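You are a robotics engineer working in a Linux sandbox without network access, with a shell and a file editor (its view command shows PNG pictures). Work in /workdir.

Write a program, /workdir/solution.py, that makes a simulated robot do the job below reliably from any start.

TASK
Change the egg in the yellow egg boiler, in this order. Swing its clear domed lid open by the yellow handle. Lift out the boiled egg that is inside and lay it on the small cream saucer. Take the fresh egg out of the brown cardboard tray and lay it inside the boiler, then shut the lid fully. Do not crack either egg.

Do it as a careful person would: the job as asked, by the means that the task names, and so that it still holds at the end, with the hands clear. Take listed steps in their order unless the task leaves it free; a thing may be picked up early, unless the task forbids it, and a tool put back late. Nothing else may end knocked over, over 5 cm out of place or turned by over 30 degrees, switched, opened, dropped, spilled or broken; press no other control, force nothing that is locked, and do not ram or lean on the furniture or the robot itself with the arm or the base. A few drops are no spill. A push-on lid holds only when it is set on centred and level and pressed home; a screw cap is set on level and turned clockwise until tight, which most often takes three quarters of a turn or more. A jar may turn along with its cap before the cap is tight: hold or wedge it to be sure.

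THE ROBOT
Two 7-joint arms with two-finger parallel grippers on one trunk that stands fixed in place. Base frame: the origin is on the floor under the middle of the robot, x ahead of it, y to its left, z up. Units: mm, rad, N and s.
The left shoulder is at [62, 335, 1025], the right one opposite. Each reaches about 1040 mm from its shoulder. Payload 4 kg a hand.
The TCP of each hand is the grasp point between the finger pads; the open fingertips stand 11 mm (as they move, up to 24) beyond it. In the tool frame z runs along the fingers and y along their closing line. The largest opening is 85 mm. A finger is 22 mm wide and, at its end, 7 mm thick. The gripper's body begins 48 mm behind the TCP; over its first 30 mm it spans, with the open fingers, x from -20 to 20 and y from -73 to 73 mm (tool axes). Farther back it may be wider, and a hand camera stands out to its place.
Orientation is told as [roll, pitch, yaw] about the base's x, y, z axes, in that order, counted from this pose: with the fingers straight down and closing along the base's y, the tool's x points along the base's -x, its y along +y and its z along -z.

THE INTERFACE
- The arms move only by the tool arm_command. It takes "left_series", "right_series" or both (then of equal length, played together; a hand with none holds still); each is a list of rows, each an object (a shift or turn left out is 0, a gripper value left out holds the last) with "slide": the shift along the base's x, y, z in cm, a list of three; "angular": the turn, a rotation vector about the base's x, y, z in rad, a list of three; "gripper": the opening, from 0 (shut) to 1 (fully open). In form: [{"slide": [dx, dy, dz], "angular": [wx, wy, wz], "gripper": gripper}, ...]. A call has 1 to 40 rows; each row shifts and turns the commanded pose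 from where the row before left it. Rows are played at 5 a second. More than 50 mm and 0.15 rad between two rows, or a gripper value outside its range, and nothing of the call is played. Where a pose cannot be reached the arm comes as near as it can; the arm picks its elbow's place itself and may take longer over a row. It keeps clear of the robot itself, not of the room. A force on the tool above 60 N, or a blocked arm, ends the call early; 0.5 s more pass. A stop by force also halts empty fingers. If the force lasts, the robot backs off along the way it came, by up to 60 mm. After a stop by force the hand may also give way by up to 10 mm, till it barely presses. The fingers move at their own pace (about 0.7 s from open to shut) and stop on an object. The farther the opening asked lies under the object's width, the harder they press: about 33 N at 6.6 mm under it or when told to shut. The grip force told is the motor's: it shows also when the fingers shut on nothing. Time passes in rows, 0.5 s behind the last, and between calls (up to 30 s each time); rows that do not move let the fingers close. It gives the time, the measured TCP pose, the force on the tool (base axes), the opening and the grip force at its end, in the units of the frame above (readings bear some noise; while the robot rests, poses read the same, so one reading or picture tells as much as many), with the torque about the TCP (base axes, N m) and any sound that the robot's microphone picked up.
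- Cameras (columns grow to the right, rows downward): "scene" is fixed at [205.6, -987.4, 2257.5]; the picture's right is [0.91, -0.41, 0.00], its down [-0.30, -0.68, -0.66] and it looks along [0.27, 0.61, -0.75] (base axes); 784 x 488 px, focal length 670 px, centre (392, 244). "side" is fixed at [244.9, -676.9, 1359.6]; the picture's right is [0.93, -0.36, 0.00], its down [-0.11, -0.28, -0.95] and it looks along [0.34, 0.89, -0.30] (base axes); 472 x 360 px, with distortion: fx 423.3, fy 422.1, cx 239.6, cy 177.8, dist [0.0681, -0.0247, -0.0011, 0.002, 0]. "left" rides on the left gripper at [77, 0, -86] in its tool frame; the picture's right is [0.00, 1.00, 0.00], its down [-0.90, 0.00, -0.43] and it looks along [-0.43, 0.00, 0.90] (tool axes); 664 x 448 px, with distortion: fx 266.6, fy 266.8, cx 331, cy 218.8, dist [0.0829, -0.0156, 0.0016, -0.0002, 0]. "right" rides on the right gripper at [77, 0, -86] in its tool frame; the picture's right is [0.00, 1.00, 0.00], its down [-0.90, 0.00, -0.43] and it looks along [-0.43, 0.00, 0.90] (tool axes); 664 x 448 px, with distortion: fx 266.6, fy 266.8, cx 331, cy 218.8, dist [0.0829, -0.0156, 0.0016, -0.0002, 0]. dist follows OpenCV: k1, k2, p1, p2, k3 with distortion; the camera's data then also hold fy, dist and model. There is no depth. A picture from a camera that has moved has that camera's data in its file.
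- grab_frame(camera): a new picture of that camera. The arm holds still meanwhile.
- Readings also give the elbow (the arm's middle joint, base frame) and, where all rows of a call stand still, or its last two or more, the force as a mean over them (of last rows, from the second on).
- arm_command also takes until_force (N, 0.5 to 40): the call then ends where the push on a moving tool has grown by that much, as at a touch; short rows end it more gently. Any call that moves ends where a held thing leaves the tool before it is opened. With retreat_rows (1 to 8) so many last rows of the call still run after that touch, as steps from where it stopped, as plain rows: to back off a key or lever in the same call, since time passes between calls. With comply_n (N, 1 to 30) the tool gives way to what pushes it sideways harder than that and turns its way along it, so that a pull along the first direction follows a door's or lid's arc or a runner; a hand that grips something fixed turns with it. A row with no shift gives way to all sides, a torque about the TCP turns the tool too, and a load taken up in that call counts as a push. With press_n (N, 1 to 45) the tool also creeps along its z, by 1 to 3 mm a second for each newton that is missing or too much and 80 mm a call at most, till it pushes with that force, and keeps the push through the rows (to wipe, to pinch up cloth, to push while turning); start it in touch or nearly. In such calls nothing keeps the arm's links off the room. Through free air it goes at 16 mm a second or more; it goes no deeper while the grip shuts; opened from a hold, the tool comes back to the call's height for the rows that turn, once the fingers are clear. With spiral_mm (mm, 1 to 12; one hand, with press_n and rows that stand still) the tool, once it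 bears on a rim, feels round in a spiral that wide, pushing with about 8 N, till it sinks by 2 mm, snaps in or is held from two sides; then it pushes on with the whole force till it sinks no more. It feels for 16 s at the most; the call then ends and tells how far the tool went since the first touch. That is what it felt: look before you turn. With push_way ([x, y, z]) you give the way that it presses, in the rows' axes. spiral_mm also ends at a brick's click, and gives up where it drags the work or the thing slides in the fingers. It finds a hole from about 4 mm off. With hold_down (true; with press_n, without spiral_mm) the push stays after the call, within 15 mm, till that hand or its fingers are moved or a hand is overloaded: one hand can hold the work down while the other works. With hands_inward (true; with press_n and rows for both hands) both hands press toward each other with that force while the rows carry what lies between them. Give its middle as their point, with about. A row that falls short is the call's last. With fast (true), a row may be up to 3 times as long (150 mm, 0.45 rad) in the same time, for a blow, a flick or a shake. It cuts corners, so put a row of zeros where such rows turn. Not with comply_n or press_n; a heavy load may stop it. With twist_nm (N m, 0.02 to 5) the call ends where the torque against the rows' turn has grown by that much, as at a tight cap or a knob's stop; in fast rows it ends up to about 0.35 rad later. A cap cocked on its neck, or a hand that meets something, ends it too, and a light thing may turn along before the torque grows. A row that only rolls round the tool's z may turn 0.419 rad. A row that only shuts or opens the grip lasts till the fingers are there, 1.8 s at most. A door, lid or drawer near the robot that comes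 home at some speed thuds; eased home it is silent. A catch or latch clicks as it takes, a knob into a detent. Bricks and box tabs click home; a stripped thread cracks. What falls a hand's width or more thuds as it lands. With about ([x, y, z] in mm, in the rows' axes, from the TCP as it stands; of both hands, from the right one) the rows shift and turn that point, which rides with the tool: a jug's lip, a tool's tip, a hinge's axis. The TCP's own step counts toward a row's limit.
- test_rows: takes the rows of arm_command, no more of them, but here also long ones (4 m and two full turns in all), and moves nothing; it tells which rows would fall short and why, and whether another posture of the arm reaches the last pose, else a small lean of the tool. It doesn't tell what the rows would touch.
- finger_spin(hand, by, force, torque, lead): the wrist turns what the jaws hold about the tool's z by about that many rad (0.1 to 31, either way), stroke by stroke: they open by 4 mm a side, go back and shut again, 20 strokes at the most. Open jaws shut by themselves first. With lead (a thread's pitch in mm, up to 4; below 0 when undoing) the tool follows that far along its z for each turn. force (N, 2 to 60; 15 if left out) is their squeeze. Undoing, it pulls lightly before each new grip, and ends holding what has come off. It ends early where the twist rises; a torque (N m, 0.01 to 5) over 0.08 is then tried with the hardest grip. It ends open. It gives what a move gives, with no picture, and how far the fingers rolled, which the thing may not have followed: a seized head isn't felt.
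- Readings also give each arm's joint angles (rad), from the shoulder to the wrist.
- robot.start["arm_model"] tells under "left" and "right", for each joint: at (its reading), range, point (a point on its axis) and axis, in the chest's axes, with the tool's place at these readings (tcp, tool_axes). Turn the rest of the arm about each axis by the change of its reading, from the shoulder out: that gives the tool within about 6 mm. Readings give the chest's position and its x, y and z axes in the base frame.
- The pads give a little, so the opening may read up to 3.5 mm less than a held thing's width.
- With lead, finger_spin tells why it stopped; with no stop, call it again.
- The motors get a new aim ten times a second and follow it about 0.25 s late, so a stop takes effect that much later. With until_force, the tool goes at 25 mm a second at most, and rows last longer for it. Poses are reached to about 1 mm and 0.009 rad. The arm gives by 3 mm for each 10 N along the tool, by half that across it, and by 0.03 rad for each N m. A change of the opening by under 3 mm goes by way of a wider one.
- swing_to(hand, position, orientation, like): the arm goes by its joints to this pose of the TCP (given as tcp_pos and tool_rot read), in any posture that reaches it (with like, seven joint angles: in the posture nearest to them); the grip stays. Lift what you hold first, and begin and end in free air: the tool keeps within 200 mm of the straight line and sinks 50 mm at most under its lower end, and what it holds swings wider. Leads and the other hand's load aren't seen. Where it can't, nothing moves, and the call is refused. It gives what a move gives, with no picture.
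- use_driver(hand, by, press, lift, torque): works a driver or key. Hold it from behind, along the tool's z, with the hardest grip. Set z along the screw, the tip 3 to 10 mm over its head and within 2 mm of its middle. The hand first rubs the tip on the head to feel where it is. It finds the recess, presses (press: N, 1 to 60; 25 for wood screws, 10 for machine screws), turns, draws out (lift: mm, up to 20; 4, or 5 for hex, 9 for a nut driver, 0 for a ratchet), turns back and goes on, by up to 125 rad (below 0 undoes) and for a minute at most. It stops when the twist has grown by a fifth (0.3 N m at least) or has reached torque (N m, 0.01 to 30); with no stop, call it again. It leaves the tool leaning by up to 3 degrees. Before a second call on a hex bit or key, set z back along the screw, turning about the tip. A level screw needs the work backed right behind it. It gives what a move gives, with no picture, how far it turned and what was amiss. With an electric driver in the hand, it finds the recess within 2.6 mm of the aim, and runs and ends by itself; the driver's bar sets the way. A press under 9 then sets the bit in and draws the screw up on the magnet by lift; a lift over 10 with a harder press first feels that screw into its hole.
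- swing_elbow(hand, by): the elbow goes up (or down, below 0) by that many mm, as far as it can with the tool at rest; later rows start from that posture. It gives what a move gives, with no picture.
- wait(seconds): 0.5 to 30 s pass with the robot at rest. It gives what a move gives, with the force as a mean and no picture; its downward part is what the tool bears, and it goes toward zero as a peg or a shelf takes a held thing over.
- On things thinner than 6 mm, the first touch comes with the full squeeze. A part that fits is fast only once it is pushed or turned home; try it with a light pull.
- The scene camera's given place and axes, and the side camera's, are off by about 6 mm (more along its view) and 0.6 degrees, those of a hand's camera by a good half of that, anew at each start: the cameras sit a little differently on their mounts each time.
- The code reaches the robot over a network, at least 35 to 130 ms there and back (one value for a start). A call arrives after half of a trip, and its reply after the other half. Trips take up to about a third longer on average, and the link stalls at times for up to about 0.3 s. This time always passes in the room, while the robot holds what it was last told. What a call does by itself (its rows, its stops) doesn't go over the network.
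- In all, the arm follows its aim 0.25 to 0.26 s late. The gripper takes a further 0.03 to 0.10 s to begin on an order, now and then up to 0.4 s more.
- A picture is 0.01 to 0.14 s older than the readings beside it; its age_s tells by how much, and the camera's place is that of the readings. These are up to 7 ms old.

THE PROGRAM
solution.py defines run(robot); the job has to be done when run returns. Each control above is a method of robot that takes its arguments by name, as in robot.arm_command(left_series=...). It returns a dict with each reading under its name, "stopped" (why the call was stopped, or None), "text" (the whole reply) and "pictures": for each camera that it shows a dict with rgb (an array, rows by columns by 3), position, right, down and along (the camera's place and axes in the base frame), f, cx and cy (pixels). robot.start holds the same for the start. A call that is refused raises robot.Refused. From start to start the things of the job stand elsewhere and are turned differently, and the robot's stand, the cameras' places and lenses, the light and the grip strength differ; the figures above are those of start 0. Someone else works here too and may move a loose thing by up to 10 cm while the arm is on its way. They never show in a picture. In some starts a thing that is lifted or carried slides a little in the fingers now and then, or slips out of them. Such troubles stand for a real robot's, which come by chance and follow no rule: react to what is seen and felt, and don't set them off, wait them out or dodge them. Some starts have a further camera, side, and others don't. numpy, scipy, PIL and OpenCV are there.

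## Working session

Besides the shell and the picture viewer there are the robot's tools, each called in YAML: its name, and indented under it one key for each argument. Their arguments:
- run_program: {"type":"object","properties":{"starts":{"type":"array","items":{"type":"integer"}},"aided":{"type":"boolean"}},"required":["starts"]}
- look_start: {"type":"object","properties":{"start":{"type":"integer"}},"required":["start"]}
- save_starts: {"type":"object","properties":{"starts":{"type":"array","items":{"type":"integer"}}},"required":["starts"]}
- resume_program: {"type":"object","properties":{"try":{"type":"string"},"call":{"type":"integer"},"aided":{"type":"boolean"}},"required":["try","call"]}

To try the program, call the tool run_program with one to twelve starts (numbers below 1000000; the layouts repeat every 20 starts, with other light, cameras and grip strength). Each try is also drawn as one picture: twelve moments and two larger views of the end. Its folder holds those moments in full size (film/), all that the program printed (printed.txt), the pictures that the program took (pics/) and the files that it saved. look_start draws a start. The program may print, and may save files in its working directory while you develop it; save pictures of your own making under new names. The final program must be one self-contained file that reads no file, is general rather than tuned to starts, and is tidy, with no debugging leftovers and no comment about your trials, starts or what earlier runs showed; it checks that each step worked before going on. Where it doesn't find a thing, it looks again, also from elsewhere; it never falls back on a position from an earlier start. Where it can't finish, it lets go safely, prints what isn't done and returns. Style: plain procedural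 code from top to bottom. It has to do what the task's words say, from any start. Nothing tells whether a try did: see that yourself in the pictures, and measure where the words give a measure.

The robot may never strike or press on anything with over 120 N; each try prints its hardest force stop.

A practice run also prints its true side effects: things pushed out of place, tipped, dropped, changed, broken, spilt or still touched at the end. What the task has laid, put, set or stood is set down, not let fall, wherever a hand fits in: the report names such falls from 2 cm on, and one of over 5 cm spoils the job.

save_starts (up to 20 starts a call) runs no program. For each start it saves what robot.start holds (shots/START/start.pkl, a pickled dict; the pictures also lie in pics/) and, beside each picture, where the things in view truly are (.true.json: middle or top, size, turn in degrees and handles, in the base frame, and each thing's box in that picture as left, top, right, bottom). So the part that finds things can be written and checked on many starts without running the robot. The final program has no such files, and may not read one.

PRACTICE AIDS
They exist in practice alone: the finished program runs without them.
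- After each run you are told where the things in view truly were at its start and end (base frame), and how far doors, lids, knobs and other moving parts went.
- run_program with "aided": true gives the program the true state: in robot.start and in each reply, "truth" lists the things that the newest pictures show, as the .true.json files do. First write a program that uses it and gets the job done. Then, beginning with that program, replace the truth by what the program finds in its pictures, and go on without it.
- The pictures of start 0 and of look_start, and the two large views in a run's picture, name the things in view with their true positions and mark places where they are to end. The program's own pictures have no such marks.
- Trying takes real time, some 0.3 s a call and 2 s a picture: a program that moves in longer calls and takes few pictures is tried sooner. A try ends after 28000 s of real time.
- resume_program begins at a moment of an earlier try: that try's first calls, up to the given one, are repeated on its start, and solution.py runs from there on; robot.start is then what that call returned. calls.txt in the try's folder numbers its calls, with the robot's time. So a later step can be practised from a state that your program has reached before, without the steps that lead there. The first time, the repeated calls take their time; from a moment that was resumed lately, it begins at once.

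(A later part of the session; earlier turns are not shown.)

```bash
cd /workdir; python3 -c "
import json,pickle
for i in range(20):
    s=pickle.load(open(f'shots/{i}/start.pkl','rb'))
    print('---',i,s['left_tcp_pos'],s['right_tcp_pos'],s['left_tool_rot'],s['chest position'],list(s['pictures']))
    T={}
    for c in ('scene','left','right','side'):
        try: t=json.load(open(f'shots/{i}/pics/000_{c}.true.json'))['things']
        except: continue
        for x in t:
            x.pop('box',None); T[json.dumps(x)]=x
    for x in T.values():
        if x['name'] in('egg','egg boiler lid','egg boiler','egg tray') or (x['name']=='saucer' and 'top' in x): print('  ',' '.join(f'{v}' if k=='name' else f'{k}={v}' for k,v in x.items() if k not in('moves','shut_open','size','foot_top_z')).replace('.0',''))
"
```

```text
--- 0 [334.2, 172.5, 1235.5] [356.1, -121.4, 1235.5] [0.0, 0.0, 0.0] [0.2, -0.1, 1024.9] ['scene', 'right', 'left', 'side']
   egg boiler lid centre=[733, -10, 1058] handles=[[733, -10, 1108]] axis=[0, 1, 0] pivot=[804, -10, 980] now=22.7
   egg centre=[765, -9, 984] yaw=85 tilt=21
   saucer top=[462, 107, 905] yaw=-160
   egg centre=[439, -93, 924] yaw=-20 tilt=96
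   egg boiler top=[710, -10, 945] yaw=-90
   egg tray centre=[470, -130, 915] yaw=90 tilt=0
--- 1 [357.4, 118.1, 1235.4] [337.9, -165.2, 1235.4] [0.0, 0.0, 0.0] [0.0, 0.1, 1024.7] ['scene', 'right', 'left', 'side']
   egg boiler lid centre=[683, -10, 1058] handles=[[684, -10, 1108]] axis=[0, 1, 0] pivot=[754, -10, 980] now=22.7
   egg centre=[715, -8, 984] yaw=85 tilt=21
   saucer top=[396, 209, 905] yaw=109
   egg centre=[389, -92, 924] yaw=-20 tilt=96
   egg boiler top=[660, -10, 945] yaw=-90
   egg tray centre=[420, -130, 915] yaw=90 tilt=0
   egg boiler centre=[659, -10, 938] yaw=-90 tilt=0
--- 2 [310.7, 212.8, 1235.0] [368.5, -76.2, 1235.6] [0.0, 0.002, 0.0] [0.1, 0.0, 1024.9] ['scene', 'right', 'left', 'side']
   egg boiler lid centre=[683, 40, 1058] handles=[[683, 40, 1108]] axis=[0, 1, 0] pivot=[754, 40, 980] now=22.7
   egg centre=[715, 41, 984] yaw=85 tilt=21
   saucer top=[425, 308, 905] yaw=-97
   egg centre=[389, -43, 924] yaw=-20 tilt=96
   egg boiler top=[660, 40, 945] yaw=-90
   egg tray centre=[420, -80, 915] yaw=90 tilt=0
   egg boiler centre=[659, 40, 938] yaw=-90 tilt=0
--- 3 [347.7, 143.0, 1235.5] [364.8, -91.3, 1235.6] [0.0, 0.0, 0.0] [0.1, 0.0, 1024.8] ['scene', 'right', 'left', 'side']
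   egg boiler lid centre=[683, 40, 1058] handles=[[683, 40, 1108]] axis=[0, 1, 0] pivot=[754, 40, 980] now=22.7
   egg centre=[715, 42, 984] yaw=85 tilt=21
   saucer top=[467, 125, 905] yaw=168
   egg centre=[389, -42, 924] yaw=-20 tilt=96
   egg boiler top=[660, 40, 945] yaw=-90
   egg tray centre=[420, -80, 915] yaw=90 tilt=0
   egg boiler centre=[659, 40, 938] yaw=-90 tilt=0
--- 4 [334.9, 171.7, 1235.4] [355.9, -122.1, 1235.4] [0.0, 0.0, 0.0] [0.1, 0.1, 1024.8] ['scene', 'right', 'left', 'side']
   egg boiler lid centre=[683, -10, 1058] handles=[[683, -10, 1108]] axis=[0, 1, 0] pivot=[754, -10, 980] now=22.7
   egg centre=[715, -9, 984] yaw=85 tilt=21
   saucer top=[408, 222, 905] yaw=-155
   egg centre=[389, -93, 924] yaw=-20 tilt=96
   egg boiler top=[660, -10, 945] yaw=-90
   egg tray centre=[420, -130, 915] yaw=90 tilt=0
   egg boiler centre=[659, -10, 938] yaw=-90 tilt=0
--- 5 [336.2, 168.9, 1235.3] [352.7, -131.0, 1257.6] [0.0, 0.0, 0.0] [0.2, -0.1, 1024.8] ['scene', 'right', 'left', 'side']
   egg boiler lid centre=[733, -10, 1058] handles=[[734, -10, 1108]] axis=[0, 1, 0] pivot=[804, -10, 980] now=22.7
   egg centre=[765, -8, 984] yaw=85 tilt=21
   saucer top=[461, 124, 905] yaw=-30
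   egg centre=[439, -92, 924] yaw=-20 tilt=96
   egg boiler top=[710, -10, 945] yaw=-90
   egg tray centre=[470, -130, 915] yaw=90 tilt=0
--- 6 [329.7, 181.2, 1235.5] [339.2, -162.7, 1235.5] [0.0, 0.0, 0.0] [-0.0, 0.2, 1024.9] ['scene', 'right', 'left', 'side']
   egg boiler lid centre=[683, -10, 1058] handles=[[684, -10, 1108]] axis=[0, 1, 0] pivot=[754, -10, 980] now=22.7
   egg centre=[715, -8, 984] yaw=85 tilt=21
   saucer top=[437, 173, 905] yaw=1
   egg centre=[389, -92, 924] yaw=-20 tilt=96
   egg boiler top=[660, -10, 945] yaw=-90
   egg tray centre=[420, -130, 915] yaw=90 tilt=0
--- 7 [349.1, 140.2, 1235.3] [359.3, -112.0, 1235.6] [0.0, 0.0, 0.0] [0.1, -0.1, 1024.8] ['scene', 'right', 'left', 'side']
   egg boiler lid centre=[683, 40, 1058] handles=[[683, 40, 1108]] axis=[0, 1, 0] pivot=[754, 40, 980] now=22.7
   egg centre=[715, 42, 984] yaw=85 tilt=21
   saucer top=[431, 108, 905] yaw=-167
   egg centre=[389, -42, 924] yaw=-20 tilt=96
   egg boiler top=[660, 40, 945] yaw=-90
   egg tray centre=[420, -80, 915] yaw=90 tilt=0
   egg boiler centre=[659, 40, 938] yaw=-90 tilt=0
--- 8 [345.2, 148.8, 1235.1] [342.8, -155.2, 1235.5] [0.0, 0.0, 0.002] [0.1, -0.0, 1024.8] ['scene', 'right', 'left', 'side']
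   egg boiler lid centre=[733, -10, 1058] handles=[[734, -10, 1108]] axis=[0, 1, 0] pivot=[804, -10, 980] now=22.7
   egg centre=[765, -8, 984] yaw=85 tilt=21
   saucer top=[494, 67, 905] yaw=-157
   egg centre=[439, -92, 924] yaw=-20 tilt=96
   egg boiler top=[710, -10, 945] yaw=-90
   egg tray centre=[470, -130, 915] yaw=90 tilt=0
--- 9 [335.3, 170.4, 1235.3] [339.2, -162.8, 1235.2] [0.0, 0.0, 0.0] [-0.0, 0.0, 1024.9] ['scene', 'right', 'left', 'side']
   egg boiler lid centre=[683, -10, 1058] handles=[[684, -10, 1108]] axis=[0, 1, 0] pivot=[754, -10, 980] now=22.7
   egg centre=[715, -8, 984] yaw=85 tilt=21
   saucer top=[398, 256, 905] yaw=6
   egg centre=[389, -92, 924] yaw=-20 tilt=96
   egg boiler top=[660, -10, 945] yaw=-90
   egg tray centre=[420, -130, 915] yaw=90 tilt=0
--- 10 [328.3, 183.6, 1235.4] [345.7, -148.6, 1235.6] [0.0, 0.0, 0.0] [-0.2, -0.1, 1025.1] ['scene', 'right', 'left', 'side']
   egg boiler lid centre=[683, -10, 1058] handles=[[683, -10, 1108]] axis=[0, 1, 0] pivot=[754, -10, 980] now=22.7
   egg centre=[715, -9, 984] yaw=85 tilt=21
   saucer top=[403, 233, 905] yaw=-46
   egg centre=[389, -93, 924] yaw=-20 tilt=96
   egg boiler top=[660, -10, 945] yaw=-90
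   egg tray centre=[420, -130, 915] yaw=90 tilt=0
--- 11 [346.8, 145.8, 1235.3] [355.1, -124.3, 1235.3] [0.0, 0.0, 0.0] [0.2, -0.0, 1024.7] ['scene', 'right', 'left', 'side']
   egg boiler lid centre=[633, -10, 1058] handles=[[634, -10, 1108]] axis=[0, 1, 0] pivot=[704, -10, 980] now=22.7
   egg centre=[665, -8, 984] yaw=85 tilt=21
   saucer top=[356, 132, 905] yaw=121
   egg centre=[339, -92, 924] yaw=-20 tilt=96
   egg boiler top=[610, -10, 945] yaw=-90
   egg tray centre=[370, -130, 915] yaw=90 tilt=0
   egg boiler centre=[609, -10, 938] yaw=-90 tilt=0
--- 12 [341.8, 157.3, 1267.8] [360.3, -107.6, 1235.6] [0.0, 0.0, 0.0] [0.2, -0.2, 1024.8] ['scene', 'right', 'left', 'side']
   egg boiler lid centre=[683, 40, 1058] handles=[[683, 40, 1108]] axis=[0, 1, 0] pivot=[754, 40, 980] now=22.7
   egg centre=[715, 42, 984] yaw=85 tilt=21
   saucer top=[418, 232, 905] yaw=-100
   egg centre=[389, -42, 924] yaw=-20 tilt=96
   egg boiler top=[660, 40, 945] yaw=-90
   egg tray centre=[420, -80, 915] yaw=90 tilt=0
   egg boiler centre=[659, 40, 938] yaw=-90 tilt=0
--- 13 [341.0, 159.1, 1235.4] [347.4, -144.1, 1235.5] [0.0, 0.0, 0.0] [-0.2, -0.0, 1024.9] ['scene', 'right', 'left', 'side']
   egg boiler lid centre=[683, -60, 1058] handles=[[683, -60, 1108]] axis=[0, 1, 0] pivot=[754, -60, 980] now=22.7
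   egg centre=[715, -59, 984] yaw=85 tilt=21
   saucer top=[425, 212, 905] yaw=81
   egg centre=[389, -143, 924] yaw=-20 tilt=96
   egg boiler top=[660, -60, 945] yaw=-90
   egg tray centre=[420, -180, 915] yaw=90 tilt=0
--- 14 [342.0, 156.7, 1261.0] [358.9, -112.8, 1235.3] [0.0, 0.0, 0.0] [-0.1, 0.1, 1024.7] ['scene', 'right', 'left', 'side']
   egg boiler lid centre=[733, -10, 1058] handles=[[734, -10, 1108]] axis=[0, 1, 0] pivot=[804, -10, 980] now=22.7
   egg centre=[765, -8, 984] yaw=85 tilt=21
   saucer top=[434, 193, 905] yaw=6
   egg centre=[439, -92, 924] yaw=-20 tilt=96
   egg boiler top=[710, -10, 945] yaw=-90
   egg tray centre=[470, -130, 915] yaw=90 tilt=0
--- 15 [349.8, 138.9, 1235.2] [347.8, -143.6, 1235.3] [0.0, 0.0, 0.0] [0.1, 0.1, 1024.8] ['scene', 'right', 'left', 'side']
   egg boiler lid centre=[683, -10, 1058] handles=[[684, -10, 1108]] axis=[0, 1, 0] pivot=[754, -10, 980] now=22.7
   egg centre=[715, -8, 984] yaw=85 tilt=21
   saucer top=[401, 91, 905] yaw=-174
   egg centre=[389, -92, 924] yaw=-20 tilt=96
   egg boiler top=[660, -10, 945] yaw=-90
   egg tray centre=[420, -130, 915] yaw=90 tilt=0
--- 16 [356.5, 120.4, 1235.2] [350.2, -136.8, 1262.3] [0.0, 0.0, 0.0] [-0.0, 0.2, 1024.9] ['scene', 'right', 'left', 'side']
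   egg boiler lid centre=[733, -10, 1058] handles=[[733, -10, 1108]] axis=[0, 1, 0] pivot=[804, -10, 980] now=22.7
   egg centre=[765, -9, 984] yaw=85 tilt=21
   saucer top=[459, 264, 905] yaw=95
   egg centre=[439, -93, 924] yaw=-20 tilt=96
   egg boiler top=[710, -10, 945] yaw=-90
   egg tray centre=[470, -130, 915] yaw=90 tilt=0
--- 17 [359.4, 110.9, 1235.2] [349.0, -140.2, 1235.1] [0.0, 0.0, 0.0] [0.0, -0.1, 1024.8] ['scene', 'right', 'left', 'side']
   egg boiler lid centre=[683, -10, 1058] handles=[[683, -10, 1108]] axis=[0, 1, 0] pivot=[754, -10, 980] now=22.7
   egg centre=[715, -9, 984] yaw=85 tilt=21
   saucer top=[406, 71, 905] yaw=70
   egg centre=[389, -93, 924] yaw=-20 tilt=96
   egg boiler top=[660, -10, 945] yaw=-90
   egg tray centre=[420, -130, 915] yaw=90 tilt=0
   egg boiler centre=[659, -10, 938] yaw=-90 tilt=0
--- 18 [341.3, 158.3, 1235.5] [344.1, -152.3, 1235.2] [0.0, 0.0, 0.0] [-0.1, -0.1, 1024.6] ['scene', 'right', 'left', 'side']
   egg boiler lid centre=[683, -10, 1058] handles=[[683, -10, 1108]] axis=[0, 1, 0] pivot=[754, -10, 980] now=22.7
   egg centre=[715, -9, 984] yaw=85 tilt=21
   saucer top=[404, 277, 905] yaw=-43
   egg centre=[389, -93, 924] yaw=-20 tilt=96
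   egg boiler top=[660, -10, 945] yaw=-90
   egg tray centre=[420, -130, 915] yaw=90 tilt=0
--- 19 [338.0, 165.7, 1268.1] [360.4, -108.2, 1235.5] [0.0, 0.0, 0.0] [0.1, -0.0, 1024.8] ['scene', 'right', 'left', 'side']
   egg boiler lid centre=[733, -10, 1058] handles=[[734, -10, 1108]] axis=[0, 1, 0] pivot=[804, -10, 980] now=22.7
   egg centre=[765, -8, 984] yaw=85 tilt=21
   saucer top=[451, 264, 905] yaw=-178
   egg centre=[439, -92, 924] yaw=-20 tilt=96
   egg boiler top=[710, -10, 945] yaw=-90
   egg tray centre=[470, -130, 915] yaw=90 tilt=0
```

```bash
cd /workdir; python3 -c "
import cv2,numpy as np,json
def crop(i,c,name='egg boiler lid',s=110,z=4):
    im=cv2.imread(f'shots/{i}/pics/000_{c}.png')
    t=[x for x in json.load(open(f'shots/{i}/pics/000_{c}.true.json'))['things'] if x['name']==name and 'box' in x][0]
    b=t['box'];cx=(b[0]+b[2])/2;cy=(b[1]+b[3])/2+25
    return cv2.resize(cv2.getRectSubPix(im,(2*s,2*s),(cx,cy)),None,fx=z,fy=z,interpolation=cv2.INTER_CUBIC)
cv2.imwrite('tmp/a.png',np.vstack([np.hstack([crop(4,'scene',s=95),crop(15,'scene',s=95)]),np.hstack([crop(17,'scene',s=95),crop(10,'scene',s=95)])]))
for i in range(20):
    for c in ('scene','left','right','side'):
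        t=json.load(open(f'shots/{i}/pics/000_{c}.true.json'))['things']
        for x in t:
            if i in(1,) and x['name'].startswith('egg boiler'): print(c,x)
"
```

```text
scene {'name': 'egg boiler lid', 'centre': [683.0, -10.0, 1058.0], 'handles': [[684.0, -10.0, 1108.0]], 'moves': 'turns', 'axis': [0.0, 1.0, 0.0], 'pivot': [754.0, -10.0, 980.0], 'now': 22.7, 'shut_open': [0.0, 100.0], 'box': [451, 243, 520, 298]}
scene {'name': 'egg boiler', 'top': [660.0, -10.0, 945.0], 'size': [116.0, 116.0], 'yaw': -90.0}
scene {'name': 'egg boiler switch', 'centre': [549.0, -10.0, 915.0], 'handles': [[545.0, -10.0, 914.0]], 'moves': 'turns', 'axis': [0.0, 1.0, 0.0], 'pivot': [560.0, -10.0, 919.0], 'now': -0.0, 'shut_open': [0.0, 40.0], 'box': [437, 327, 445, 333]}
scene {'name': 'egg boiler', 'centre': [659.0, -10.0, 938.0], 'size': [170.0, 198.0, 75.0], 'yaw': -90.0, 'tilt': 0, 'foot_top_z': [900.0, 975.0], 'box': [438, 288, 518, 340]}
left {'name': 'egg boiler lid', 'centre': [683.0, -10.0, 1058.0], 'handles': [[684.0, -10.0, 1108.0]], 'moves': 'turns', 'axis': [0.0, 1.0, 0.0], 'pivot': [754.0, -10.0, 980.0], 'now': 22.7, 'shut_open': [0.0, 100.0], 'box': [194, 331, 305, 433]}
left {'name': 'egg boiler', 'top': [660.0, -10.0, 945.0], 'size': [116.0, 116.0], 'yaw': -90.0}
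left {'name': 'egg boiler switch', 'centre': [549.0, -10.0, 915.0], 'handles': [[545.0, -10.0, 914.0]], 'moves': 'turns', 'axis': [0.0, 1.0, 0.0], 'pivot': [560.0, -10.0, 919.0], 'now': -0.0, 'shut_open': [0.0, 40.0], 'box': [257, 251, 264, 262]}
left {'name': 'egg boiler', 'centre': [659.0, -10.0, 938.0], 'size': [170.0, 198.0, 75.0], 'yaw': -90.0, 'tilt': 0, 'foot_top_z': [900.0, 975.0], 'box': [221, 259, 307, 368]}
right {'name': 'egg boiler lid', 'centre': [683.0, -10.0, 1058.0], 'handles': [[684.0, -10.0, 1108.0]], 'moves': 'turns', 'axis': [0.0, 1.0, 0.0], 'pivot': [754.0, -10.0, 980.0], 'now': 22.7, 'shut_open': [0.0, 100.0], 'box': [372, 340, 459, 437]}
right {'name': 'egg boiler', 'top': [660.0, -10.0, 945.0], 'size': [116.0, 116.0], 'yaw': -90.0}
right {'name': 'egg boiler switch', 'centre': [549.0, -10.0, 915.0], 'handles': [[545.0, -10.0, 914.0]], 'moves': 'turns', 'axis': [0.0, 1.0, 0.0], 'pivot': [560.0, -10.0, 919.0], 'now': -0.0, 'shut_open': [0.0, 40.0], 'box': [410, 259, 418, 269]}
right {'name': 'egg boiler', 'centre': [659.0, -10.0, 938.0], 'size': [170.0, 198.0, 75.0], 'yaw': -90.0, 'tilt': 0, 'foot_top_z': [900.0, 975.0], 'box': [366, 266, 445, 374]}
side {'name': 'egg boiler lid', 'centre': [683.0, -10.0, 1058.0], 'handles': [[684.0, -10.0, 1108.0]], 'moves': 'turns', 'axis': [0.0, 1.0, 0.0], 'pivot': [754.0, -10.0, 980.0], 'now': 22.7, 'shut_open': [0.0, 100.0], 'box': [173, 143, 235, 191]}
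side {'name': 'egg boiler', 'top': [660.0, -10.0, 945.0], 'size': [116.0, 116.0], 'yaw': -90.0}
side {'name': 'egg boiler switch', 'centre': [549.0, -10.0, 915.0], 'handles': [[545.0, -10.0, 914.0]], 'moves': 'turns', 'axis': [0.0, 1.0, 0.0], 'pivot': [560.0, -10.0, 919.0], 'now': -0.0, 'shut_open': [0.0, 40.0], 'box': [234, 221, 241, 228]}
side {'name': 'egg boiler', 'centre': [659.0, -10.0, 938.0], 'size': [170.0, 198.0, 75.0], 'yaw': -90.0, 'tilt': 0, 'foot_top_z': [900.0, 975.0], 'box': [177, 179, 243, 232]}
```

View /workdir/tmp/a.png

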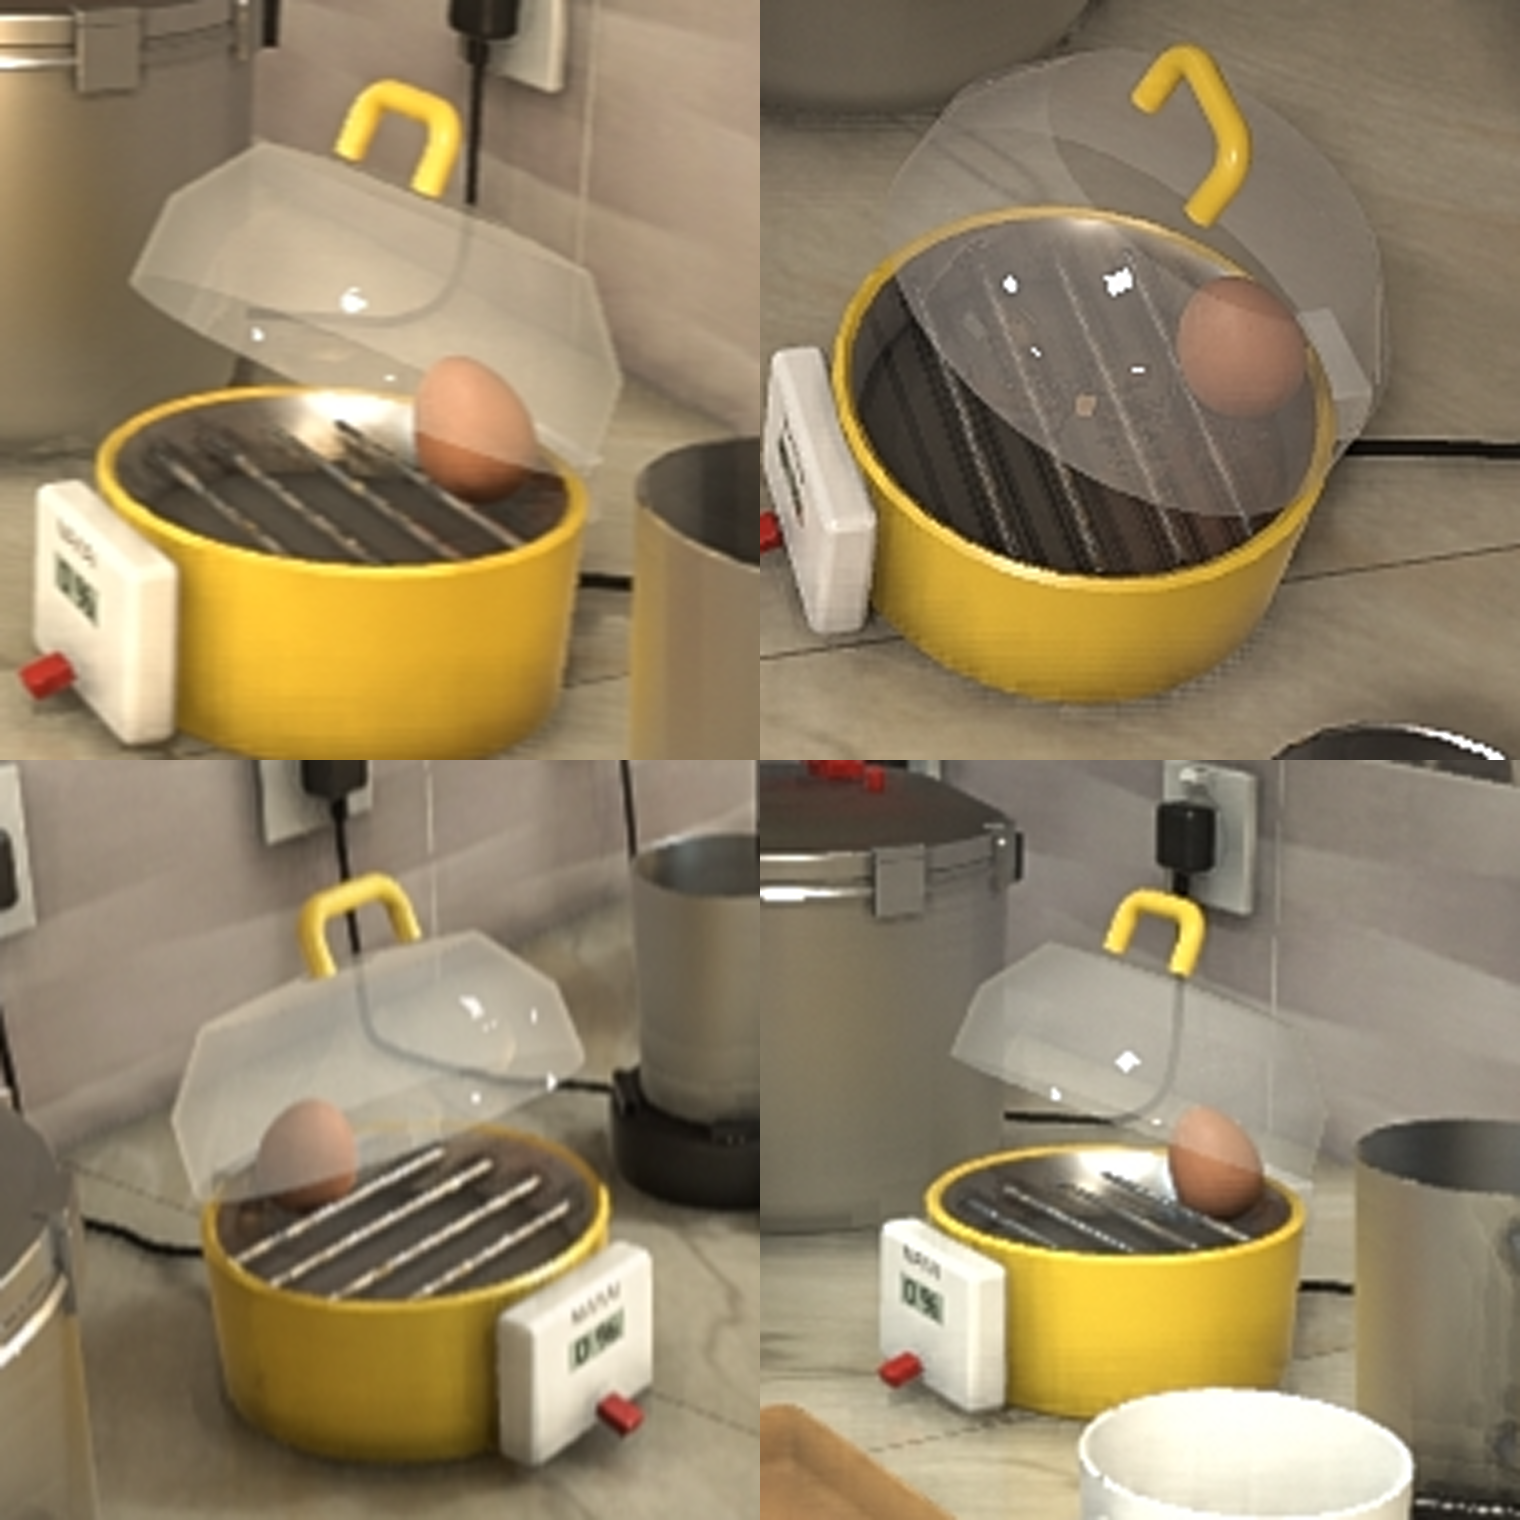

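```bash
cd /workdir; cat > lib.py <<'E'
import cv2,numpy as np,json,pickle
def load(i): return pickle.load(open(f'shots/{i}/start.pkl','rb'))
def truth(i):
    T={}
    for c in ('scene','left','right','side'):
        try: t=json.load(open(f'shots/{i}/pics/000_{c}.true.json'))['things']
        except: continue
        for x in t:
            x.pop('box',None); T[json.dumps(x)]=x
    return list(T.values())
def K(p): return np.array([[p['f'],0,p['cx']],[0,p.get('fy',p['f']),p['cy']],[0,0,1.]])
def R(p): return np.array([p['right'],p['down'],p['along']],float)
def proj(p,P):
    P=(np.atleast_2d(P)-np.array(p['position']))@R(p).T
    return cv2.projectPoints(P.astype(float),np.zeros(3),np.zeros(3),K(p),np.array(p.get('dist',np.zeros(5)),float))[0].reshape(-1,2)
def rays(p,uv):
    n=cv2.undistortPoints(np.array(uv,float).reshape(-1,1,2),K(p),np.array(p.get('dist',np.zeros(5)),float)).reshape(-1,2)
    d=np.c_[n,np.ones(len(n))]@R(p); return d/np.linalg.norm(d,axis=1)[:,None]
def onplane(p,uv,ax,v):
    d=rays(p,uv);o=np.array(p['position']);return o+d*((v-o[ax])/d[:,ax])[:,None]
def loadpic(base):
    p=json.load(open(base+'.json'));p['rgb']=cv2.imread(base+'.png')[:,:,::-1].copy();return p
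E
python3 -c "
from lib import *
np.set_printoptions(precision=0,suppress=True)
p=load(4)['pictures']['scene'];print(p['position'])
print('counter corner',onplane(p,[[247,1240-976]],2,900))
p1=load(1)['pictures']['scene'];print(p1['position'])
print('back edge',onplane(load(3)['pictures']['scene'],[[1400-784,705-488],[1500-784,880-488]],2,900))
print('back edge',onplane(load(15)['pictures']['scene'],[[1400-784,680-488],[1550-784,850-488]],2,900))
for x in (560,600,640,680):
  print(x,'s1',onplane(p1,[[1120-784,65],[1560-784,76]],0,x), 's10',onplane(load(10)['pictures']['scene'],[[280,1019-976]],0,x),'s3',onplane(load(3)['pictures']['scene'],[[1450-784,655-488],[1560-784,800-488]],0,x))
"; python3 -c "
import cv2,numpy as np
a=cv2.imread('shots/4/pics/000_scene.png')[0:220,170:420];b=cv2.imread('shots/14/pics/000_scene.png')[0:220,340:590]
c=cv2.imread('shots/1/pics/000_scene.png')[20:240,290:540];d=cv2.imread('shots/10/pics/000_scene.png')[0:220,170:420]
cv2.imwrite('tmp/a.png',cv2.resize(np.vstack([np.hstack([a,b]),np.hstack([c,d])]),None,fx=3,fy=3,interpolation=cv2.INTER_CUBIC))"
```

```text
[ 249. -692. 1299.]
counter corner [[330. 825. 900.]]
[ -212. -1313.  1541.]
back edge [[ 991.  173.  900.]
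 [ 993. -147.  900.]]
back edge [[ 964.  330.  900.]
 [1020.  -78.  900.]]
560 s1 [[ 560.  646. 1528.]
 [ 560. -776. 1523.]] s10 [[ 560.  623. 1505.]] s3 [[ 560. -378. 1623.]
 [ 560. -416. 1626.]]
600 s1 [[ 600.  747. 1528.]
 [ 600. -749. 1522.]] s10 [[ 600.  736. 1516.]] s3 [[ 600. -332. 1572.]
 [ 600. -391. 1576.]]
640 s1 [[ 640.  849. 1527.]
 [ 640. -721. 1521.]] s10 [[ 640.  849. 1527.]] s3 [[ 640. -287. 1521.]
 [ 640. -366. 1526.]]
680 s1 [[ 680.  950. 1526.]
 [ 680. -693. 1520.]] s10 [[ 680.  961. 1538.]] s3 [[ 680. -241. 1469.]
 [ 680. -340. 1477.]]
```

View /workdir/tmp/a.png

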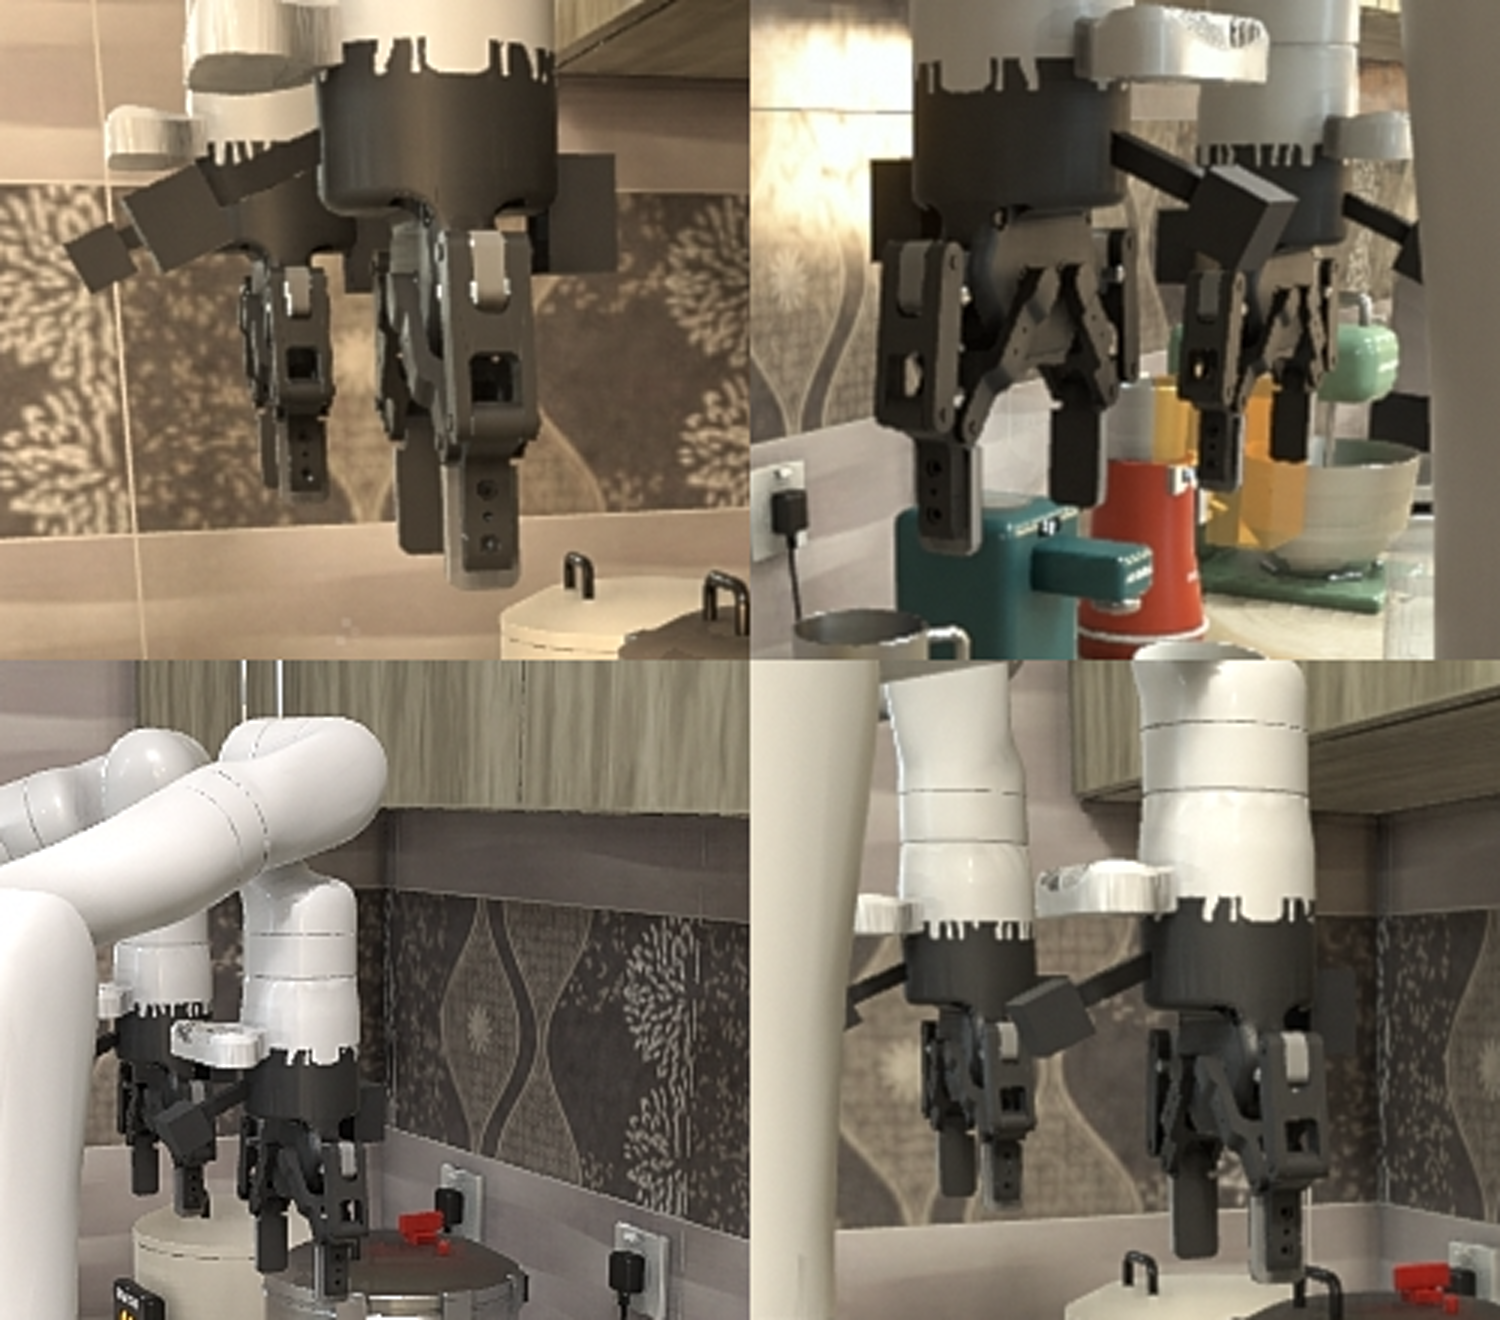

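```bash
cd /workdir; cat > head.py <<'E'
import numpy as np, cv2, pickle, json
from scipy.spatial.transform import Rotation as Rot
np.set_printoptions(precision=1,suppress=True,linewidth=200)
R0=np.diag([-1.,1.,-1.])
S={}
def upd(r):
    S['r']=r; return r
def pose(h):
    r=S['r']; return np.array(r[h+'_tcp_pos'],float), Rot.from_euler('xyz',r[h+'_tool_rot']).as_matrix()@R0
def frame(z,y):
    z=np.array(z,float);z/=np.linalg.norm(z);y=np.array(y,float);y=y-z*(y@z);y/=np.linalg.norm(y)
    return np.column_stack([np.cross(y,z),y,z])
def rows_to(p,R,p1,R1,step=40,turn=0.12,grip=None):
    w=Rot.from_matrix(R1@R.T).as_rotvec();d=np.array(p1,float)-p
    n=max(1,int(np.ceil(max(np.linalg.norm(d)/step,np.linalg.norm(w)/turn))))
    rows=[{'slide':list(map(float,d/n/10)),'angular':list(map(float,w/n))} for _ in range(n)]
    if grip is not None:
        for r in rows:r['gripper']=float(grip)
    return rows
def go(robot,h,way,step=40,turn=0.12,grip=None,tag='',**kw):
    p,R=pose(h);rows=[]
    for p1,R1 in way:
        rows+=rows_to(p,R,p1,R1,step,turn,grip);p,R=np.array(p1,float),R1
    for i in range(0,len(rows),40):
        r=upd(robot.arm_command(**{h+'_series':rows[i:i+40]},**kw))
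        if r['stopped']:break
    q,Q=pose(h)
    print(tag,'t',r['clock'],'pos',q,'err',q-p,'rot err %.3f'%np.linalg.norm(Rot.from_matrix(Q@R.T).as_rotvec()),'F',r[h+'_force'],'T',r[h+'_torque'],'w',r[h+'_width'],r[h+'_gripper_force'],'stop',r['stopped'],list(r.get('pictures',{})))
    return r
def grip(robot,h,mm,n=3,tag='grip'):
    r=upd(robot.arm_command(**{h+'_series':[{'gripper':float(mm/85)}]*n}))
    print(tag,mm,'t',r['clock'],'F',r[h+'_force'],'w',r[h+'_width'],r[h+'_gripper_force'],'stop',r['stopped'])
    return r
def tr(r,name,key='centre'):
    t=r.get('truth',[])
    if isinstance(t,dict):t=t.get('things',t)
    return [x for x in t if x['name']==name and key in x]
def show(r):
    for x in tr(r,'egg'):print('   egg',x['centre'],x['yaw'],x['tilt'])
    for x in tr(r,'egg boiler lid'):print('   lid',x['now'],x['handles'])
def campose(c,target,y=(0,1,0)):
    a=np.array(target,float)-c;a/=np.linalg.norm(a)
    Rc=frame(a,y)
    R=Rc@Rot.from_euler('y',np.arcsin(0.4315)).as_matrix()
    return np.array(c,float)-R@np.array([77,0,-86.]),R
E
cat head.py > solution.py; cat >> solution.py <<'E'
def run(robot):
    r=upd(robot.start); print(type(r['truth']))
    B=np.array(tr(r,'egg boiler','top')[0]['top'])
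    h='right'
    Rd=frame([0,0,-1],[0,1,0])
    go(robot,'left',[([250,350,1300],Rd)])
    r=go(robot,h,[([480,-110,1080],Rd)]);print(r['text'])
    r=go(robot,h,[([450,-90,1020],Rd)])
    r=go(robot,h,[([450,-90,1150],Rd)])
    for c,t in (([-230,0,200],[0,0,60]),([-170,0,110],[0,0,100]),([-130,0,260],[20,0,90]),([-130,-130,200],[0,0,90])):
        c=B+c;t=B+t;a=t-c
        p,R=campose(c,t,[-a[1],a[0],0])
        # keep the boiler in the upper, unobstructed part of the picture
        R=Rot.from_rotvec(-R[:,1]*0.3).as_matrix()@R; p=c-R@np.array([77,0,-86.])
        print(p,R[:,2]*100)
        r=go(robot,h,[(p,R)]);show(r)
    r=robot.grab_frame(camera='right');print(r.keys(),r['text'])
E
```

```text
(no output)
```

run_program:
  starts: [4]
  aided: true

```text
start 4: the program ran to its end; ended at 15 s after 9 calls; force stops 0; side effects: none; picture: runs/002_start4/film.png
truly, at the start (base frame, mm): egg boiler lid middle [683.0, -10.0, 1058.0], turned to 22.7 degrees (shut 0.0, open 100.0); egg middle [715.0, -9.0, 984.0], turned 85.0 degrees; saucer top [408.0, 222.0, 905.0], turned -155.0 degrees; egg middle [389.0, -93.0, 924.0], turned -20.0 degrees; egg boiler top [660.0, -10.0, 945.0], turned -90.0 degrees; egg tray middle [420.0, -130.0, 915.0], turned 90.0 degrees; saucer middle [408.0, 222.0, 911.0], turned -155.0 degrees; pressure cooker switch middle [513.0, 310.0, 935.0], turned to -0.0 degrees (shut 0.0, open 40.0); pressure cooker lid middle [659.0, 310.0, 1105.0], turned to -0.0 degrees (shut 0.0, open 98.0); milk jug middle [429.0, -380.0, 968.0], turned -180.0 degrees; egg boiler switch middle [549.0, -10.0, 915.0], turned to -0.0 degrees (shut 0.0, open 40.0); pressure cooker lock middle [690.0, 310.0, 1136.0], turned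 to 0.0 degrees (shut 0.0, open 90.0); frother jug middle [650.0, -268.0, 1000.0], turned -120.0 degrees; milk frother switch middle [569.0, -272.0, 915.0], turned to -0.0 degrees (shut 0.0, open 40.0); pressure cooker middle [659.0, 310.0, 995.0], turned -90.0 degrees; egg boiler middle [659.0, -10.0, 938.0], turned -90.0 degrees
truly, at the end (base frame, mm): egg boiler lid middle [683.0, -10.0, 1058.0], turned to 22.7 degrees (shut 0.0, open 100.0); egg middle [715.0, -9.0, 984.0], turned 85.0 degrees; saucer top [408.0, 222.0, 905.0], turned -155.0 degrees; egg middle [389.0, -93.0, 924.0], turned -20.0 degrees; egg boiler top [660.0, -10.0, 945.0], turned -90.0 degrees; egg boiler middle [659.0, -10.0, 938.0], turned -90.0 degrees; egg boiler switch middle [549.0, -10.0, 915.0], turned to -0.0 degrees (shut 0.0, open 40.0); frother jug middle [650.0, -268.0, 1000.0], turned -120.0 degrees; milk frother middle [651.0, -250.0, 924.0], turned -90.0 degrees; egg tray middle [420.0, -130.0, 915.0], turned 90.0 degrees; milk frother switch middle [569.0, -272.0, 915.0], turned to -0.0 degrees (shut 0.0, open 40.0); egg boiler socket switch middle [931.0, -10.0, 1106.0], turned to 40.0 degrees (shut 0.0, open 40.0); egg boiler plug middle [936.0, -10.0, 1070.0], turned -90.0 degrees; egg boiler cord middle [867.0, -10.0, 938.0]; pressure cooker lid middle [659.0, 310.0, 1105.0], turned to -0.0 degrees (shut 0.0, open 98.0); pressure cooker lock middle [690.0, 310.0, 1136.0], turned to 0.0 degrees (shut 0.0, open 90.0)
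truly, parts that move: egg boiler lid turns from 0 (shut) to 100 (open) degrees: 22.7 at the start, 22.7 to 22.7 on the way, 22.7 at the end; pressure cooker switch turns from 0 (shut) to 40 (open) degrees: -0 at the start, -0 to -0 on the way, -0 at the end; pressure cooker lid turns from 0 (shut) to 98 (open) degrees: -0 at the start, -0 to -0 on the way, -0 at the end; egg boiler switch turns from 0 (shut) to 40 (open) degrees: -0 at the start, -0 to -0 on the way, -0 at the end; pressure cooker lock turns from 0 (shut) to 90 (open) degrees: 0 at the start, 0 to 0 on the way, 0 at the end; milk frother switch turns from 0 (shut) to 40 (open) degrees: -0 at the start, -0 to -0 on the way, -0 at the end; utensil top drawer slides from 0 (shut) to 380 (open) mm: 0 at the start, 0 to 0 on the way, 0 at the end; egg boiler socket switch turns from 0 (shut) to 40 (open) degrees: 40 at the start, 40 to 40 on the way, 40 at the end
8 pos [ 278.1  291.5 1278.4] err [ 28.1 -58.5 -21.6] rot err 0.002 F [0.4, -0.4, 0.0] T [0.01, 0.03, -0.02] w 85.2 0.1 stop None []
 t 3.4 pos [ 480.1 -109.9 1079.7] err [ 0.1  0.1 -0.3] rot err 0.004 F [-0.1, -0.2, 1.0] T [-0.04, 0.01, 0.02] w 85.3 0.1 stop None []
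clock: 3.4
left_tcp_pos: [278.3, 291.3, 1278.3]
left_tool_rot: [0.0, 0.0, 0.0]
left_force: [0.4, -0.7, 0.0]
left_torque: [-0.03, -0.02, -0.03]
left_width: 85.2
left_gripper_force: 0.1
left_joint angles: [0.197, -0.136, 0.021, 1.223, 0.003, 2.054, 2.967]
left_elbow: [5.9, 344.2, 1439.8]
right_tcp_pos: [480.1, -109.9, 1079.7]
right_tool_rot: [0.0, 0.004, 0.0]
right_force: [-0.1, -0.2, 1.0]
right_torque: [-0.04, 0.01, 0.02]
right_width: 85.3
right_gripper_force: 0.1
right_joint angles: [0.461, 0.396, -0.028, 1.251, 0.01, 1.497, 2.653]
right_elbow: [207.8, -259.1, 1411.3]
right joints allow a turn about the tool's z of: [6.283, -0.524]
chest position: [0.1, 0.1, 1024.8]
chest axes: [[1.0, 0.0, 0.0], [0.0, 1.0, 0.0], [0.0, 0.0, 1.0]]
 t 4.4 pos [ 449.   -90.1 1020.7] err [-1.  -0.1  0.7] rot err 0.002 F [-0.4, 0.3, 0.2] T [-0.01, -0.01, -0.02] w 85.3 0.1 stop None []
 t 5.7 pos [ 449.7  -90.  1150.8] err [-0.3  0.   0.8] rot err 0.007 F [0.8, 0.0, 0.3] T [-0.04, 0.04, -0.01] w 85.3 0.0 stop None []
[ 545.4  -10.  1149.3] [ 76.9   0.  -63.9]
 t 7.9 pos [ 546.5  -10.  1148.1] err [ 1.1  0.  -1.2] rot err 0.004 F [-0.9, 0.3, -0.5] T [0.02, 0.04, -0.05] w 85.3 0.0 stop None []
   egg [715.0, -9.0, 984.0] 85.0 21
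   egg [389.0, -93.0, 924.0] -20.0 96
   lid 22.7 [[683.0, -10.0, 1108.0]]
[ 589.9  -10.  1112.9] [ 97.9   0.  -20.3]
 t 9.6 pos [ 589.7  -10.8 1112.4] err [-0.2 -0.8 -0.5] rot err 0.004 F [-0.8, -0.3, 0.9] T [0.03, -0.02, 0.04] w 85.3 0.1 stop None []
   egg [715.0, -9.0, 984.0] 85.0 21
   egg [389.0, -93.0, 924.0] -20.0 96
   lid 22.7 [[683.0, -10.0, 1108.0]]
[ 641.4  -10.  1174.9] [ 54.5   0.  -83.8]
 t 12.1 pos [ 641.3   -9.7 1175.1] err [-0.1  0.3  0.2] rot err 0.005 F [0.1, 0.1, -0.5] T [-0.01, 0.02, -0.05] w 85.3 0.1 stop None []
   egg [715.0, -9.0, 984.0] 85.0 21
   egg [389.0, -93.0, 924.0] -20.0 96
   lid 22.7 [[683.0, -10.0, 1108.0]]
[ 611.5  -58.5 1150.2] [ 54.7  54.7 -63.3]
 t 14.4 pos [ 611.3  -58.5 1149.7] err [-0.2 -0.  -0.5] rot err 0.004 F [-0.6, 0.5, -0.7] T [0.01, 0.01, 0.02] w 85.3 0.0 stop None []
   egg [715.0, -9.0, 984.0] 85.0 21
   egg [389.0, -93.0, 924.0] -20.0 96
   lid 22.7 [[683.0, -10.0, 1108.0]]
dict_keys(['stopped', 'text', 'taken', 'truth', 'pictures']) taken
```

```bash
cd /workdir; ls runs/002_start4 runs/002_start4/pics; cat runs/002_start4/calls.txt | cut -c1-200; head -3 runs/002_start4/printed.txt
```

```text
runs/002_start4:
calls.txt
film
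film.png
pics
printed.txt
solution.py

runs/002_start4/pics:
000_left.json
000_left.png
000_right.json
000_right.png
000_scene.json
000_scene.png
000_side.json
000_side.png
011_right.json
011_right.png
1 1.8 s arm_command
2 3.4 s arm_command
3 4.4 s arm_command
4 5.7 s arm_command
5 7.9 s arm_command
6 9.6 s arm_command
7 12.1 s arm_command
8 14.4 s arm_command
9 14.5 s grab_frame
<class 'list'>
 t 1.8 pos [ 278.1  291.5 1278.4] err [ 28.1 -58.5 -21.6] rot err 0.002 F [0.4, -0.4, 0.0] T [0.01, 0.03, -0.02] w 85.2 0.1 stop None []
 t 3.4 pos [ 480.1 -109.9 1079.7] err [ 0.1  0.1 -0.3] rot err 0.004 F [-0.1, -0.2, 1.0] T [-0.04, 0.01, 0.02] w 85.3 0.1 stop None []
```

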